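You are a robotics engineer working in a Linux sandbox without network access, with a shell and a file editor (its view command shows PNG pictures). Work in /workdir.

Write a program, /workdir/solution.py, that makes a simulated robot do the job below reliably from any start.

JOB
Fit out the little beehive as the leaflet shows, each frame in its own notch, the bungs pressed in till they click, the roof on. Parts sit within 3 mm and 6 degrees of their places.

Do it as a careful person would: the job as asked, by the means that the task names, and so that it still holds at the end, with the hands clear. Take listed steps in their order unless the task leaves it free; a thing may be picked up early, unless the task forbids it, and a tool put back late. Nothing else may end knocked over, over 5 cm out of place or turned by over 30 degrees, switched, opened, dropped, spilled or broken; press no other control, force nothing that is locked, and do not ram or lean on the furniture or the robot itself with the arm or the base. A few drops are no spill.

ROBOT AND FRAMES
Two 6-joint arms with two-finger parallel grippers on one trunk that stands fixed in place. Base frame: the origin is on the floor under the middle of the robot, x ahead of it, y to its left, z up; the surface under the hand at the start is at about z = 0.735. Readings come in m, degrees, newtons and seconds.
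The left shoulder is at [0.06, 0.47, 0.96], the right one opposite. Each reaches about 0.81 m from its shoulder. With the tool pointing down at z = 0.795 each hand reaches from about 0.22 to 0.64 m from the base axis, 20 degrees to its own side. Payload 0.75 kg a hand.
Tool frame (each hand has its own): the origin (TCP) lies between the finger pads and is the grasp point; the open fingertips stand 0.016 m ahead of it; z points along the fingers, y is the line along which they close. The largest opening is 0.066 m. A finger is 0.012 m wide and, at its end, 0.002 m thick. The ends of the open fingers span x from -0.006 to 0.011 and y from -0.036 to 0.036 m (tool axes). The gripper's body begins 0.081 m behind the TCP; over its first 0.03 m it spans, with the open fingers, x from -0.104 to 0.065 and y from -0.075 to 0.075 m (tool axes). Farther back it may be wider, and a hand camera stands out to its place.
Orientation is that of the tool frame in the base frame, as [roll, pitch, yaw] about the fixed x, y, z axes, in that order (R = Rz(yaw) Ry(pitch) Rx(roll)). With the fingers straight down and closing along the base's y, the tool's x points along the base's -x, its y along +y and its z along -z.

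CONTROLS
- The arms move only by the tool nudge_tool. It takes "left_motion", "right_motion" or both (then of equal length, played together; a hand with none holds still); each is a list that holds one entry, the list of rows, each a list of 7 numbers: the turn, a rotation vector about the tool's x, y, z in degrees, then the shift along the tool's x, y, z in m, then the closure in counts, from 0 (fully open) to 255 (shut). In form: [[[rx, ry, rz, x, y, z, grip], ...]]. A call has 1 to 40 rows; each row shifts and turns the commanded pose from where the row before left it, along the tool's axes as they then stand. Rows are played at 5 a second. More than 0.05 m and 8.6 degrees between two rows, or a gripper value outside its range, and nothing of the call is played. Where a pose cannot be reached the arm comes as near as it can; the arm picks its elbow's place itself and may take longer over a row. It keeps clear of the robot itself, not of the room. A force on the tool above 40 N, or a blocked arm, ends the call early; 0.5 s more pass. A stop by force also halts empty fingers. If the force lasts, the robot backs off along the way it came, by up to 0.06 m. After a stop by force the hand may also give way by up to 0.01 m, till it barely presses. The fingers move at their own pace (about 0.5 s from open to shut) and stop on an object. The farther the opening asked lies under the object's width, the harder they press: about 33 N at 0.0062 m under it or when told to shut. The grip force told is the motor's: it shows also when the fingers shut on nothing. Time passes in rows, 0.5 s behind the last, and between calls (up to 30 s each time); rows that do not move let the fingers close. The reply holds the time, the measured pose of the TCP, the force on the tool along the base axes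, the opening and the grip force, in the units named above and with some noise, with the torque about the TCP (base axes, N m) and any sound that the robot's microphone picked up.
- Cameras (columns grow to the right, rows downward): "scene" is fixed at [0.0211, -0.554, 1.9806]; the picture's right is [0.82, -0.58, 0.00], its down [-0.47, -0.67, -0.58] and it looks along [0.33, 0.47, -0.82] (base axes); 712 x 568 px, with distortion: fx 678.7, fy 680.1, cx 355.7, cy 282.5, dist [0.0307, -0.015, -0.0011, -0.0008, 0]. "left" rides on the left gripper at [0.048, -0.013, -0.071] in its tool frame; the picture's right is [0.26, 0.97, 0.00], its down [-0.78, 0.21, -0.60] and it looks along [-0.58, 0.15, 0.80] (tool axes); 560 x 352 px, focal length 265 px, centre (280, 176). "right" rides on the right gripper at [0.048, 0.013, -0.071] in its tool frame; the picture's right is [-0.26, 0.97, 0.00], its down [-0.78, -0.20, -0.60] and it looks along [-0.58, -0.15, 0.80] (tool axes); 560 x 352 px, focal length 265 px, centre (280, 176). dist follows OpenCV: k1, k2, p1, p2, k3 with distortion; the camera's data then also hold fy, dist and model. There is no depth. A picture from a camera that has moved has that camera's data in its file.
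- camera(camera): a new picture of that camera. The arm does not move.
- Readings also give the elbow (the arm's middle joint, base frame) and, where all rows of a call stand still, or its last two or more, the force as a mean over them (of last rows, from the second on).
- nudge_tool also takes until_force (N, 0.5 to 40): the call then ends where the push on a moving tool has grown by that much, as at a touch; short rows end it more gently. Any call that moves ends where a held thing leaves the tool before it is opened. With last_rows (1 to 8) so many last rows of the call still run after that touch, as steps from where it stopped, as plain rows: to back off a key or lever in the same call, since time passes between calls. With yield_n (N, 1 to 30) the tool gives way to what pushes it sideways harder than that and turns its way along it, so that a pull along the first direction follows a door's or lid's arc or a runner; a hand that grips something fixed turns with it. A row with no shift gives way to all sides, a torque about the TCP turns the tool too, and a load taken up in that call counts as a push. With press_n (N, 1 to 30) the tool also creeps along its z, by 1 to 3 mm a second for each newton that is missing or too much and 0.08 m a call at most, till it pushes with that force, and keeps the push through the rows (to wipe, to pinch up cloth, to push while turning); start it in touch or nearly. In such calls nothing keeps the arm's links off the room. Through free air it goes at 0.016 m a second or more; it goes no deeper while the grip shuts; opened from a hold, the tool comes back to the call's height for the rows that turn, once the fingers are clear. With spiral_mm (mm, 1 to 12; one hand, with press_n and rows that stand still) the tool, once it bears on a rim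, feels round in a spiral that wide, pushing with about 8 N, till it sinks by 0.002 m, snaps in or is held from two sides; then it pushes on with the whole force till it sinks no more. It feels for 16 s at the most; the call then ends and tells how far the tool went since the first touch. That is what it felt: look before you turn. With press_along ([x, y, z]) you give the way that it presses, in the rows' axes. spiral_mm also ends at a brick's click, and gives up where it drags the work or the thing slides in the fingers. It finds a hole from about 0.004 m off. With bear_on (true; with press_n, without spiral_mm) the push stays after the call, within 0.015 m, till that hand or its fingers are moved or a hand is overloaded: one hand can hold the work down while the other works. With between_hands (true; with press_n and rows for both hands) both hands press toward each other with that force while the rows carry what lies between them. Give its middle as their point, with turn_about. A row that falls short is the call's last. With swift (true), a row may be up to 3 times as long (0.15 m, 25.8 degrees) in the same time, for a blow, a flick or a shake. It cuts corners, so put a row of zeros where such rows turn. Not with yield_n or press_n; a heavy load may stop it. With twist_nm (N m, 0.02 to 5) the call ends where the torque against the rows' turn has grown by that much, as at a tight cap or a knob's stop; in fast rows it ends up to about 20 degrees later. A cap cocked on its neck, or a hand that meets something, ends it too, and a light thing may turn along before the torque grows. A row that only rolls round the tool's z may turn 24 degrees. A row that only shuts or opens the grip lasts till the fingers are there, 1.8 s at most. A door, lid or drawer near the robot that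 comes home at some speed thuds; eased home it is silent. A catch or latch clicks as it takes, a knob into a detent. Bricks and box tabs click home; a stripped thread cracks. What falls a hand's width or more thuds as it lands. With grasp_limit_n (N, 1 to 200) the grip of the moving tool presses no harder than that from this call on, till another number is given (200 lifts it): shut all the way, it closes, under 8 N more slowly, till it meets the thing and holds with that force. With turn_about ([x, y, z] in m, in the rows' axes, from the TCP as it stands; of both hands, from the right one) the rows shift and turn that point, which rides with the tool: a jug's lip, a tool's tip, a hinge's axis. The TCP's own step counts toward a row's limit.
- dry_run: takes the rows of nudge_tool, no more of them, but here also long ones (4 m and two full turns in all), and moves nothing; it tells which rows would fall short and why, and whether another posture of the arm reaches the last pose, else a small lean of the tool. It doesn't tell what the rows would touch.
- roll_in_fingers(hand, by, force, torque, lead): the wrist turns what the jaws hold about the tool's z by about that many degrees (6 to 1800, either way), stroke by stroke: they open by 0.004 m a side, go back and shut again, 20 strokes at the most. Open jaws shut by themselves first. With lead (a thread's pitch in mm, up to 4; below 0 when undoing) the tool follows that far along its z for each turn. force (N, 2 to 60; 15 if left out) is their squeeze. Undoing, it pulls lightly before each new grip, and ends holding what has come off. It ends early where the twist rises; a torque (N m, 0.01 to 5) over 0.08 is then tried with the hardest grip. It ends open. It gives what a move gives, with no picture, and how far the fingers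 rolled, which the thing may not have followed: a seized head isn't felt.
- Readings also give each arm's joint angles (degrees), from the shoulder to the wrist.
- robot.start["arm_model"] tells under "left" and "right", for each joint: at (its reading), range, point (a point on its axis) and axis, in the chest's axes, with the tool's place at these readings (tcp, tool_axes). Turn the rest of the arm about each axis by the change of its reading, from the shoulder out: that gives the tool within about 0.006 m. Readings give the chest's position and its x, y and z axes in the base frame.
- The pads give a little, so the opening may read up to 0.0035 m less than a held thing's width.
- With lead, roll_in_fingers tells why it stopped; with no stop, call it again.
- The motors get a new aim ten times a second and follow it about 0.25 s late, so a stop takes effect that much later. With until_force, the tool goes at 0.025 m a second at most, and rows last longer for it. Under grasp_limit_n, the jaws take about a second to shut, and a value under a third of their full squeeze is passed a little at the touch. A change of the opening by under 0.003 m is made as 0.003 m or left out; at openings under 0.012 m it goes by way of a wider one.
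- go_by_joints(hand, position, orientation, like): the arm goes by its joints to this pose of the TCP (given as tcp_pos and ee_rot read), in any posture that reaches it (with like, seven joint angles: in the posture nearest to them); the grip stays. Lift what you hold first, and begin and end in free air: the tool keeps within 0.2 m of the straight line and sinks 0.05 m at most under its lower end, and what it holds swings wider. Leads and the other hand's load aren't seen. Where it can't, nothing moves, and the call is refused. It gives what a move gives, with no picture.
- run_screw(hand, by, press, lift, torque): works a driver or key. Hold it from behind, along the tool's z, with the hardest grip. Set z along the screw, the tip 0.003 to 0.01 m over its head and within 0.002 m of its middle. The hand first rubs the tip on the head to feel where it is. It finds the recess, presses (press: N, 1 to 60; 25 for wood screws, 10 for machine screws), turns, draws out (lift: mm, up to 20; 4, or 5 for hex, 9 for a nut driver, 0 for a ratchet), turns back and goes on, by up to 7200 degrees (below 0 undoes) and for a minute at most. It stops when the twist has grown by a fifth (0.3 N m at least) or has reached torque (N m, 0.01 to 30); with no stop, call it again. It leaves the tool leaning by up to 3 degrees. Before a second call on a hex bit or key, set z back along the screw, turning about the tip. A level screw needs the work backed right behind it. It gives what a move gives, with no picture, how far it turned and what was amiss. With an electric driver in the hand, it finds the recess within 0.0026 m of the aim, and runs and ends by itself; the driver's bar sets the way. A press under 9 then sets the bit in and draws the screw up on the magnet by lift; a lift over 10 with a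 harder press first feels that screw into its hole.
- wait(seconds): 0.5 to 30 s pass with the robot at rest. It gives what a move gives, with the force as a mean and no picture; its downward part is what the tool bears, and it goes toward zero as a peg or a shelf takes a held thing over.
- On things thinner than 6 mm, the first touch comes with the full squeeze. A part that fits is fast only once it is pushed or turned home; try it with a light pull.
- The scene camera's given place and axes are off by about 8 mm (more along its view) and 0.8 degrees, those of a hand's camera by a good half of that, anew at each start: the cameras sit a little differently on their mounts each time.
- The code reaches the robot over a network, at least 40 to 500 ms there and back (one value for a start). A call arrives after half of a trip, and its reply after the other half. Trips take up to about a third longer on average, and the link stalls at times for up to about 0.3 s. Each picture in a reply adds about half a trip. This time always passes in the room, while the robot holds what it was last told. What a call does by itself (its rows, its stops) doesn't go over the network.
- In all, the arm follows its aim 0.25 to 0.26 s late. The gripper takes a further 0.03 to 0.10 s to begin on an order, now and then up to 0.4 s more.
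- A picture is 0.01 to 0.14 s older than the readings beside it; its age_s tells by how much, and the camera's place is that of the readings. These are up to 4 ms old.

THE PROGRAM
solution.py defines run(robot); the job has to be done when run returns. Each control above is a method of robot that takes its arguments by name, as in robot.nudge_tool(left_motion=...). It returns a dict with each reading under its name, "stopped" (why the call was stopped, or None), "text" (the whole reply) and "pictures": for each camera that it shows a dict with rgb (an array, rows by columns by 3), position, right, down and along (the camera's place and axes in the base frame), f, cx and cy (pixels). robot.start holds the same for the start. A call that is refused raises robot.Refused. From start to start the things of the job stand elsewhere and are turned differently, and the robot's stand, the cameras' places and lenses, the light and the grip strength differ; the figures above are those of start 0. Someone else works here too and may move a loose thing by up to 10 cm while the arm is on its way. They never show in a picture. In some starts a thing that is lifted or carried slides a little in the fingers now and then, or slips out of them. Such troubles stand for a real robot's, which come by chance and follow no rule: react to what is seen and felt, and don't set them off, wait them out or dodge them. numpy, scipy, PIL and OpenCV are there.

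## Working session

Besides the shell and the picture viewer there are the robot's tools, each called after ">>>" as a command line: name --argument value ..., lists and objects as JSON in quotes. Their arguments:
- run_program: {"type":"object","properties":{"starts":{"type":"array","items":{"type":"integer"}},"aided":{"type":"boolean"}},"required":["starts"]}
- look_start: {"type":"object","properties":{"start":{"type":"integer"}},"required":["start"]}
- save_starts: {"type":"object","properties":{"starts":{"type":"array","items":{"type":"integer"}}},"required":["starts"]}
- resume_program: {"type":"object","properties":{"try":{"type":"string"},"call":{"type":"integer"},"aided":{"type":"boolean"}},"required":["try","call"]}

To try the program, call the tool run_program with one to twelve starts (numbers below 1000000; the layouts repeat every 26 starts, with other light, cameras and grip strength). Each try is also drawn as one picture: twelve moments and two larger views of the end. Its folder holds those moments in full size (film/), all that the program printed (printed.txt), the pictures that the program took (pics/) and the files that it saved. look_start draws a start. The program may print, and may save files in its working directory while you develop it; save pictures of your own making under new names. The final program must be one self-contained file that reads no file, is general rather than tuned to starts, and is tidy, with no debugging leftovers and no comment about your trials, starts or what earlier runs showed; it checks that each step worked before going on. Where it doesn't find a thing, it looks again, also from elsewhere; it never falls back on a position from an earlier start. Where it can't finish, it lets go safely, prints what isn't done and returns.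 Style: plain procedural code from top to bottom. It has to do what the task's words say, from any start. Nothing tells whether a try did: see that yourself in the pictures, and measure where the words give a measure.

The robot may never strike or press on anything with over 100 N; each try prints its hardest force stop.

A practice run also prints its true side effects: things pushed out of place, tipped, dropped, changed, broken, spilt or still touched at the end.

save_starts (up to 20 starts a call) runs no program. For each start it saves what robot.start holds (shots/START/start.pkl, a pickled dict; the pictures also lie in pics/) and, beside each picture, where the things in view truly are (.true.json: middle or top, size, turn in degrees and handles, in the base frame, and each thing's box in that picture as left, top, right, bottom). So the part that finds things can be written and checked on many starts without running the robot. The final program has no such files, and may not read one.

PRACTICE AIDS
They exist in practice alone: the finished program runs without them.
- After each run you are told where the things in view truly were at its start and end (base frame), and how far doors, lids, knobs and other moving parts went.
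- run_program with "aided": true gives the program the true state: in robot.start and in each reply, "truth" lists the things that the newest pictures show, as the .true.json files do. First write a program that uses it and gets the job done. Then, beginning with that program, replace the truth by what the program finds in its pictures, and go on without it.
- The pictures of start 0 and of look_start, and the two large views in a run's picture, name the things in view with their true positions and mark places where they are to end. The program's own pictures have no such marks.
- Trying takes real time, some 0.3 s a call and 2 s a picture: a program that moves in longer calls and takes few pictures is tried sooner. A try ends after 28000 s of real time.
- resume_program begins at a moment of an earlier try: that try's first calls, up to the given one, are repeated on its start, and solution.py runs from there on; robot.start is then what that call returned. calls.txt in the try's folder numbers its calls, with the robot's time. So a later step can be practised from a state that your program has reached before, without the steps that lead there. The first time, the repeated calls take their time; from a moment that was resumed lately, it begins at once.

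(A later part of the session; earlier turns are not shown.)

>>> run_program --starts '[130,131,132,133,134,135,136,137,138,139,140,141]'

```text
start 130: the program ran to its end; ended at 1823 s after 987 calls; force stops 0; side effects: none; picture: runs/048_start130/film.png
truly, at the start (base frame, m): mating hive box middle [0.522, 0.115, 0.802], turned -90.0 degrees; honey frame middle [0.628, 0.458, 0.785], turned -90.0 degrees; foundation frame middle [0.628, 0.302, 0.785], turned -90.0 degrees; brood frame middle [0.628, 0.51, 0.785], turned -90.0 degrees; foundation frame middle [0.628, 0.354, 0.785], turned -90.0 degrees; honey frame middle [0.628, 0.406, 0.785], turned -90.0 degrees; queen excluder middle [0.451, -0.071, 0.787], turned -90.0 degrees; frame feeder middle [0.451, -0.136, 0.786], turned -90.0 degrees; landing board middle [0.383, -0.294, 0.754], turned -90.0 degrees; entrance block middle [0.443, -0.337, 0.747], turned -48.0 degrees; crown board middle [0.419, 0.438, 0.759], turned 44.0 degrees; hive roof middle [0.619, -0.182, 0.773], turned -90.0 degrees; feed hole bung middle [0.498, -0.241, 0.755], turned -135.0 degrees; feed hole bung middle [0.421, -0.201, 0.755], turned -90.0 degrees; hive parts board middle [0.541, 0.115, 0.745], turned -90.0 degrees
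truly, at the end (base frame, m): mating hive box middle [0.522, 0.115, 0.802], turned -90.0 degrees; landing board middle [0.446, 0.115, 0.766], turned -89.0 degrees; entrance block middle [0.479, 0.115, 0.788], turned 90.0 degrees; hive roof middle [0.552, 0.115, 0.884], turned 90.0 degrees
The hive is fitted out.

start 131: the program ran to its end; ended at 1923 s after 1086 calls; force stops 1, the hardest at 40 N; side effects: none; picture: runs/048_start131/film.png
truly, at the start (base frame, m): mating hive box middle [0.526, 0.065, 0.802], turned -90.0 degrees; honey frame middle [0.633, 0.408, 0.785], turned -90.0 degrees; foundation frame middle [0.633, 0.252, 0.785], turned -90.0 degrees; brood frame middle [0.633, 0.46, 0.785], turned -90.0 degrees; foundation frame middle [0.633, 0.304, 0.785], turned -90.0 degrees; honey frame middle [0.633, 0.356, 0.785], turned -90.0 degrees; queen excluder middle [0.455, -0.12, 0.787], turned -90.0 degrees; frame feeder middle [0.455, -0.185, 0.786], turned -90.0 degrees; landing board middle [0.42, -0.31, 0.754], turned -90.0 degrees; entrance block middle [0.49, -0.32, 0.766], turned -90.0 degrees; crown board middle [0.404, 0.314, 0.756], turned -15.0 degrees; hive roof middle [0.673, -0.271, 0.773], turned 2.0 degrees; feed hole bung middle [0.485, -0.25, 0.755], turned -90.0 degrees; feed hole bung middle [0.425, -0.25, 0.755], turned -90.0 degrees; hive parts board middle [0.545, 0.065, 0.745], turned -90.0 degrees
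truly, at the end (base frame, m): mating hive box middle [0.525, 0.064, 0.802], turned -90.0 degrees; landing board middle [0.449, 0.063, 0.766], turned -89.0 degrees; entrance block middle [0.482, 0.063, 0.788], turned 91.0 degrees; hive roof middle [0.555, 0.065, 0.884], turned 91.0 degrees
Trying again: the second bung is no longer there.
Trying again: the right arm was stopped while lifting.
Trying again: the left arm finds no free way.
The hive is fitted out.

start 132: the program ran to its end; ended at 1620 s after 913 calls; force stops 0; side effects: none; picture: runs/048_start132/film.png
truly, at the start (base frame, m): mating hive box middle [0.51, -0.003, 0.802], turned -91.0 degrees; honey frame middle [0.62, 0.339, 0.785], turned -91.0 degrees; foundation frame middle [0.618, 0.183, 0.785], turned -91.0 degrees; brood frame middle [0.621, 0.391, 0.785], turned -91.0 degrees; foundation frame middle [0.619, 0.235, 0.785], turned -91.0 degrees; honey frame middle [0.62, 0.287, 0.785], turned -91.0 degrees; queen excluder middle [0.437, -0.187, 0.787], turned -91.0 degrees; frame feeder middle [0.436, -0.252, 0.786], turned -91.0 degrees; landing board middle [0.335, -0.392, 0.751], turned -173.0 degrees; entrance block middle [0.47, -0.387, 0.766], turned -91.0 degrees; crown board middle [0.397, 0.309, 0.759], turned -50.0 degrees; hive roof middle [0.604, -0.301, 0.773], turned -91.0 degrees; feed hole bung middle [0.32, -0.117, 0.746], turned 165.0 degrees; feed hole bung middle [0.44, -0.322, 0.755], turned -113.0 degrees; hive parts board middle [0.529, -0.003, 0.745], turned -91.0 degrees
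truly, at the end (base frame, m): mating hive box middle [0.509, -0.001, 0.802], turned -91.0 degrees; landing board middle [0.433, 0.0, 0.766], turned -90.0 degrees; entrance block middle [0.466, -0.001, 0.788], turned 90.0 degrees; hive roof middle [0.539, -0.001, 0.884], turned -91.0 degrees
The hive is fitted out.

start 133: the program ran to its end; ended at 1937 s after 1090 calls; force stops 0; side effects: none; picture: runs/048_start133/film.png
truly, at the start (base frame, m): mating hive box middle [0.526, -0.035, 0.802], turned -90.0 degrees; honey frame middle [0.633, 0.308, 0.785], turned -90.0 degrees; foundation frame middle [0.633, 0.152, 0.785], turned -90.0 degrees; brood frame middle [0.633, 0.36, 0.785], turned -90.0 degrees; foundation frame middle [0.633, 0.204, 0.785], turned -90.0 degrees; honey frame middle [0.633, 0.256, 0.785], turned -90.0 degrees; queen excluder middle [0.455, -0.22, 0.787], turned -90.0 degrees; frame feeder middle [0.455, -0.285, 0.786], turned -90.0 degrees; landing board middle [0.42, -0.472, 0.754], turned 134.0 degrees; entrance block middle [0.49, -0.42, 0.766], turned -90.0 degrees; crown board middle [0.467, 0.26, 0.759], turned -90.0 degrees; hive roof middle [0.703, -0.379, 0.773], turned -6.0 degrees; feed hole bung middle [0.496, -0.362, 0.755], turned -2.0 degrees; feed hole bung middle [0.296, -0.459, 0.746], turned -33.0 degrees; hive parts board middle [0.545, -0.035, 0.745], turned -90.0 degrees
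truly, at the end (base frame, m): mating hive box middle [0.524, -0.031, 0.802], turned -91.0 degrees; landing board middle [0.449, -0.03, 0.766], turned -91.0 degrees; entrance block middle [0.482, -0.03, 0.788], turned 89.0 degrees; hive roof middle [0.553, -0.033, 0.884], turned 89.0 degrees
Trying again: the crown board is no longer there.
The hive is fitted out.

start 134: the program ran to its end; ended at 1582 s after 923 calls; force stops 0; side effects: none; picture: runs/048_start134/film.png
truly, at the start (base frame, m): mating hive box middle [0.526, 0.015, 0.802], turned -90.0 degrees; honey frame middle [0.633, 0.358, 0.785], turned -90.0 degrees; foundation frame middle [0.633, 0.202, 0.785], turned -90.0 degrees; brood frame middle [0.633, 0.41, 0.785], turned -90.0 degrees; foundation frame middle [0.633, 0.254, 0.785], turned -90.0 degrees; honey frame middle [0.633, 0.306, 0.785], turned -90.0 degrees; queen excluder middle [0.455, -0.17, 0.787], turned -90.0 degrees; frame feeder middle [0.455, -0.235, 0.786], turned -90.0 degrees; landing board middle [0.254, -0.394, 0.745], turned 72.0 degrees; entrance block middle [0.493, -0.389, 0.766], turned 33.0 degrees; crown board middle [0.459, 0.414, 0.756], turned -101.0 degrees; hive roof middle [0.623, -0.282, 0.773], turned -90.0 degrees; feed hole bung middle [0.483, -0.335, 0.755], turned -135.0 degrees; feed hole bung middle [0.425, -0.3, 0.755], turned -90.0 degrees; hive parts board middle [0.545, 0.015, 0.745], turned -90.0 degrees
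truly, at the end (base frame, m): mating hive box middle [0.524, 0.018, 0.802], turned -90.0 degrees; landing board middle [0.448, 0.017, 0.766], turned -89.0 degrees; entrance block middle [0.481, 0.018, 0.788], turned 90.0 degrees; hive roof middle [0.554, 0.018, 0.884], turned -89.0 degrees
The hive is fitted out.

start 135: the program ran to its end; ended at 1906 s after 896 calls; force stops 0; side effects: none; picture: runs/048_start135/film.png
truly, at the start (base frame, m): mating hive box middle [0.526, 0.015, 0.802], turned -90.0 degrees; honey frame middle [0.633, 0.358, 0.785], turned -90.0 degrees; foundation frame middle [0.633, 0.202, 0.785], turned -90.0 degrees; brood frame middle [0.633, 0.41, 0.785], turned -90.0 degrees; foundation frame middle [0.633, 0.254, 0.785], turned -90.0 degrees; honey frame middle [0.633, 0.306, 0.785], turned -90.0 degrees; queen excluder middle [0.455, -0.17, 0.787], turned -90.0 degrees; frame feeder middle [0.459, -0.245, 0.786], turned 85.0 degrees; landing board middle [0.31, -0.374, 0.745], turned 106.0 degrees; entrance block middle [0.47, -0.43, 0.763], turned 121.0 degrees; crown board middle [0.435, 0.357, 0.759], turned 97.0 degrees; hive roof middle [0.617, -0.35, 0.773], turned 90.0 degrees; feed hole bung middle [0.485, -0.3, 0.755], turned -90.0 degrees; feed hole bung middle [0.423, -0.333, 0.755], turned -172.0 degrees
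truly, at the end (base frame, m): mating hive box middle [0.527, 0.014, 0.802], turned -90.0 degrees; landing board middle [0.451, 0.015, 0.766], turned -90.0 degrees; entrance block middle [0.483, 0.014, 0.788], turned -90.0 degrees; hive roof middle [0.555, 0.015, 0.884], turned 91.0 degrees
The hive is fitted out.

start 136: the program ran to its end; ended at 1953 s after 939 calls; force stops 0; side effects: none; picture: runs/048_start136/film.png
truly, at the start (base frame, m): mating hive box middle [0.526, 0.015, 0.802], turned -90.0 degrees; honey frame middle [0.633, 0.358, 0.785], turned -90.0 degrees; foundation frame middle [0.633, 0.202, 0.785], turned -90.0 degrees; brood frame middle [0.633, 0.41, 0.785], turned -90.0 degrees; foundation frame middle [0.633, 0.254, 0.785], turned -90.0 degrees; honey frame middle [0.633, 0.306, 0.785], turned -90.0 degrees; queen excluder middle [0.455, -0.17, 0.787], turned -90.0 degrees; frame feeder middle [0.316, -0.418, 0.777], turned -28.0 degrees; landing board middle [0.457, -0.417, 0.754], turned -85.0 degrees; entrance block middle [0.35, -0.158, 0.745], turned 159.0 degrees; crown board middle [0.415, 0.335, 0.756], turned -26.0 degrees; hive roof middle [0.666, -0.373, 0.772], turned -88.0 degrees; feed hole bung middle [0.461, -0.209, 0.755], turned -62.0 degrees; feed hole bung middle [0.452, -0.306, 0.755], turned 127.0 degrees
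truly, at the end (base frame, m): mating hive box middle [0.526, 0.015, 0.802], turned -90.0 degrees; landing board middle [0.45, 0.014, 0.766], turned -91.0 degrees; entrance block middle [0.482, 0.015, 0.788], turned -90.0 degrees; hive roof middle [0.556, 0.015, 0.884], turned -90.0 degrees
The hive is fitted out.

start 137: the program ran to its end; ended at 1834 s after 997 calls; force stops 0; side effects: none; picture: runs/048_start137/film.png
truly, at the start (base frame, m): mating hive box middle [0.526, -0.035, 0.802], turned -90.0 degrees; honey frame middle [0.633, 0.308, 0.785], turned -90.0 degrees; foundation frame middle [0.633, 0.152, 0.785], turned -90.0 degrees; brood frame middle [0.633, 0.36, 0.785], turned -90.0 degrees; foundation frame middle [0.633, 0.204, 0.785], turned -90.0 degrees; honey frame middle [0.633, 0.256, 0.785], turned -90.0 degrees; queen excluder middle [0.455, -0.22, 0.787], turned -90.0 degrees; frame feeder middle [0.455, -0.285, 0.786], turned -90.0 degrees; landing board middle [0.43, -0.49, 0.752], turned 99.0 degrees; entrance block middle [0.294, -0.192, 0.757], turned -15.0 degrees; crown board middle [0.425, 0.26, 0.756], turned -172.0 degrees; hive roof middle [0.708, -0.374, 0.773], turned -170.0 degrees; feed hole bung middle [0.485, -0.35, 0.755], turned -90.0 degrees; feed hole bung middle [0.425, -0.35, 0.755], turned -90.0 degrees; hive parts board middle [0.545, -0.035, 0.745], turned -90.0 degrees
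truly, at the end (base frame, m): mating hive box middle [0.526, -0.034, 0.802], turned -90.0 degrees; landing board middle [0.45, -0.034, 0.766], turned -90.0 degrees; entrance block middle [0.483, -0.034, 0.788], turned 90.0 degrees; hive roof middle [0.555, -0.034, 0.884], turned -89.0 degrees
The hive is fitted out.

start 138: the program ran to its end; ended at 1726 s after 947 calls; force stops 0; side effects: none; picture: runs/048_start138/film.png
truly, at the start (base frame, m): mating hive box middle [0.526, 0.015, 0.802], turned -90.0 degrees; honey frame middle [0.633, 0.358, 0.785], turned -90.0 degrees; foundation frame middle [0.633, 0.202, 0.785], turned -90.0 degrees; brood frame middle [0.633, 0.41, 0.785], turned -90.0 degrees; foundation frame middle [0.633, 0.254, 0.785], turned -90.0 degrees; honey frame middle [0.633, 0.306, 0.785], turned -90.0 degrees; queen excluder middle [0.455, -0.17, 0.787], turned -90.0 degrees; frame feeder middle [0.455, -0.235, 0.786], turned -90.0 degrees; landing board middle [0.351, -0.377, 0.75], turned -51.0 degrees; entrance block middle [0.475, -0.464, 0.741], turned 1.0 degrees; crown board middle [0.418, 0.309, 0.759], turned 108.0 degrees; hive roof middle [0.623, -0.282, 0.773], turned -90.0 degrees; feed hole bung middle [0.485, -0.3, 0.755], turned -90.0 degrees; feed hole bung middle [0.442, -0.345, 0.755], turned -84.0 degrees
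truly, at the end (base frame, m): mating hive box middle [0.524, 0.016, 0.802], turned -90.0 degrees; landing board middle [0.447, 0.014, 0.766], turned -89.0 degrees; entrance block middle [0.48, 0.015, 0.788], turned 91.0 degrees; hive roof middle [0.553, 0.017, 0.884], turned -90.0 degrees
The hive is fitted out.

start 139: the program ran to its end; ended at 1758 s after 940 calls; force stops 0; side effects: none; picture: runs/048_start139/film.png
truly, at the start (base frame, m): mating hive box middle [0.517, 0.006, 0.802], turned -90.0 degrees; honey frame middle [0.626, 0.348, 0.785], turned -90.0 degrees; foundation frame middle [0.625, 0.192, 0.785], turned -90.0 degrees; brood frame middle [0.626, 0.4, 0.785], turned -90.0 degrees; foundation frame middle [0.625, 0.244, 0.785], turned -90.0 degrees; honey frame middle [0.626, 0.296, 0.785], turned -90.0 degrees; queen excluder middle [0.445, -0.179, 0.787], turned -90.0 degrees; frame feeder middle [0.445, -0.244, 0.786], turned -90.0 degrees; landing board middle [0.37, -0.424, 0.754], turned 155.0 degrees; entrance block middle [0.479, -0.379, 0.766], turned -90.0 degrees; crown board middle [0.398, 0.269, 0.756], turned -5.0 degrees; hive roof middle [0.613, -0.292, 0.773], turned -90.0 degrees; feed hole bung middle [0.474, -0.309, 0.755], turned -90.0 degrees; feed hole bung middle [0.414, -0.309, 0.755], turned -90.0 degrees
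truly, at the end (base frame, m): mating hive box middle [0.517, 0.007, 0.802], turned -90.0 degrees; landing board middle [0.441, 0.008, 0.766], turned -90.0 degrees; entrance block middle [0.474, 0.007, 0.788], turned 91.0 degrees; hive roof middle [0.546, 0.008, 0.884], turned -91.0 degrees
The hive is fitted out.

start 140: the program ran to its end; ended at 1796 s after 925 calls; force stops 0; side effects: none; picture: runs/048_start140/film.png
truly, at the start (base frame, m): mating hive box middle [0.526, 0.015, 0.802], turned -90.0 degrees; honey frame middle [0.633, 0.358, 0.785], turned -90.0 degrees; foundation frame middle [0.633, 0.202, 0.785], turned -90.0 degrees; brood frame middle [0.633, 0.41, 0.785], turned -90.0 degrees; foundation frame middle [0.633, 0.254, 0.785], turned -90.0 degrees; honey frame middle [0.633, 0.306, 0.785], turned -90.0 degrees; queen excluder middle [0.455, -0.17, 0.787], turned -90.0 degrees; frame feeder middle [0.229, -0.349, 0.777], turned -129.0 degrees; landing board middle [0.419, -0.314, 0.754], turned 81.0 degrees; entrance block middle [0.502, -0.413, 0.766], turned -108.0 degrees; crown board middle [0.416, 0.273, 0.756], turned 18.0 degrees; hive roof middle [0.623, -0.282, 0.773], turned -90.0 degrees; feed hole bung middle [0.503, -0.216, 0.755], turned -41.0 degrees; feed hole bung middle [0.387, -0.413, 0.755], turned -141.0 degrees
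truly, at the end (base frame, m): mating hive box middle [0.526, 0.017, 0.802], turned -91.0 degrees; landing board middle [0.451, 0.017, 0.766], turned -91.0 degrees; entrance block middle [0.483, 0.017, 0.788], turned -90.0 degrees; hive roof middle [0.556, 0.016, 0.884], turned -92.0 degrees
The hive is fitted out.

start 141: the program ran to its end; ended at 2090 s after 1002 calls; force stops 0; side effects: none; picture: runs/048_start141/film.png
truly, at the start (base frame, m): mating hive box middle [0.526, 0.015, 0.802], turned -90.0 degrees; honey frame middle [0.633, 0.358, 0.785], turned -90.0 degrees; foundation frame middle [0.633, 0.202, 0.785], turned -90.0 degrees; brood frame middle [0.633, 0.41, 0.785], turned -90.0 degrees; foundation frame middle [0.633, 0.254, 0.785], turned -90.0 degrees; honey frame middle [0.633, 0.306, 0.785], turned -90.0 degrees; queen excluder middle [0.455, -0.17, 0.787], turned -90.0 degrees; frame feeder middle [0.433, -0.219, 0.786], turned -86.0 degrees; landing board middle [0.433, -0.43, 0.753], turned -101.0 degrees; entrance block middle [0.418, -0.143, 0.766], turned -10.0 degrees; crown board middle [0.414, 0.308, 0.759], turned 63.0 degrees; hive roof middle [0.623, -0.282, 0.773], turned -90.0 degrees; feed hole bung middle [0.498, -0.314, 0.755], turned -55.0 degrees; feed hole bung middle [0.295, -0.408, 0.746], turned 128.0 degrees; hive parts board middle [0.545, 0.015, 0.745], turned -90.0 degrees
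truly, at the end (base frame, m): mating hive box middle [0.527, 0.016, 0.802], turned -90.0 degrees; landing board middle [0.45, 0.016, 0.766], turned -89.0 degrees; entrance block middle [0.484, 0.016, 0.788], turned 90.0 degrees; hive roof middle [0.556, 0.016, 0.884], turned -90.0 degrees
The hive is fitted out.
```

```bash
cd /workdir; ls; wc -l solution.py; md5sum solution.py; ls runs | tail -15; ls runs/048_start131; cat runs/048_start131/printed.txt
```

```text
bundle.py
core.py
dbg.py
dyn.py
dyn2.py
dyn3.py
ev.py
explore_head.py
fing.py
head2.py
head3.py
k0.py
kin.py
mk.sh
models.py
mont.py
pfit.py
pics
plot.py
runs
shots
show.py
solution.py
src
start0
sub.py
t1.py
t10.py
t11.py
t12.py
t13.py
t14.py
t15.py
t16.py
t17.py
t18.py
t19.py
t2.py
t20.py
t21.py
t22.py
t23.py
t24.py
t25.py
t26.py
t27.py
t28.py
t3.py
t30.py
t31.py
t32.py
t33.py
t34.py
t35.py
t36.py
t37.py
t38.py
t4.py
t40.py
t41.py
t42.py
t43.py
t44.py
t45.py
t46.py
t47.py
t48.py
t49.py
t5.py
t50.py
t51.py
t52.py
t53.py
t54.py
t55.py
t56.py
t57.py
t58.py
t59.py
t6.py
t60.py
t61.py
t62.py
t63.py
t64.py
t65.py
t66.py
t67.py
t68.py
t69.py
t7.py
t70.py
t71.py
t72.py
t73.py
t74.py
t75.py
t76.py
t8.py
t80.py
t81.py
t82.py
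t83.py
t84.py
t85.py
t86.py
t87.py
t88.py
t89.py
t9.py
t90.py
t91.py
t92.py
tr.py
truth.py
v
vis.py
vw.py
x1.py
x10.py
x11.py
x12.py
x13.py
x13a.py
x14.py
x15.py
x2.py
x3.py
x4.py
x5.py
x6.py
x7.py
x8.py
x9.py
xr.py
zoom.py
1899 solution.py
b6a6623665563c4431bcd001a446c4e7  solution.py
047_start123
047_start124
047_start125
048_start130
048_start131
048_start132
048_start133
048_start134
048_start135
048_start136
048_start137
048_start138
048_start139
048_start140
048_start141
calls.txt
film
film.png
pics
printed.txt
solution.py
Trying again: the second bung is no longer there.
Trying again: the right arm was stopped while lifting.
Trying again: the left arm finds no free way.
The hive is fitted out.
```

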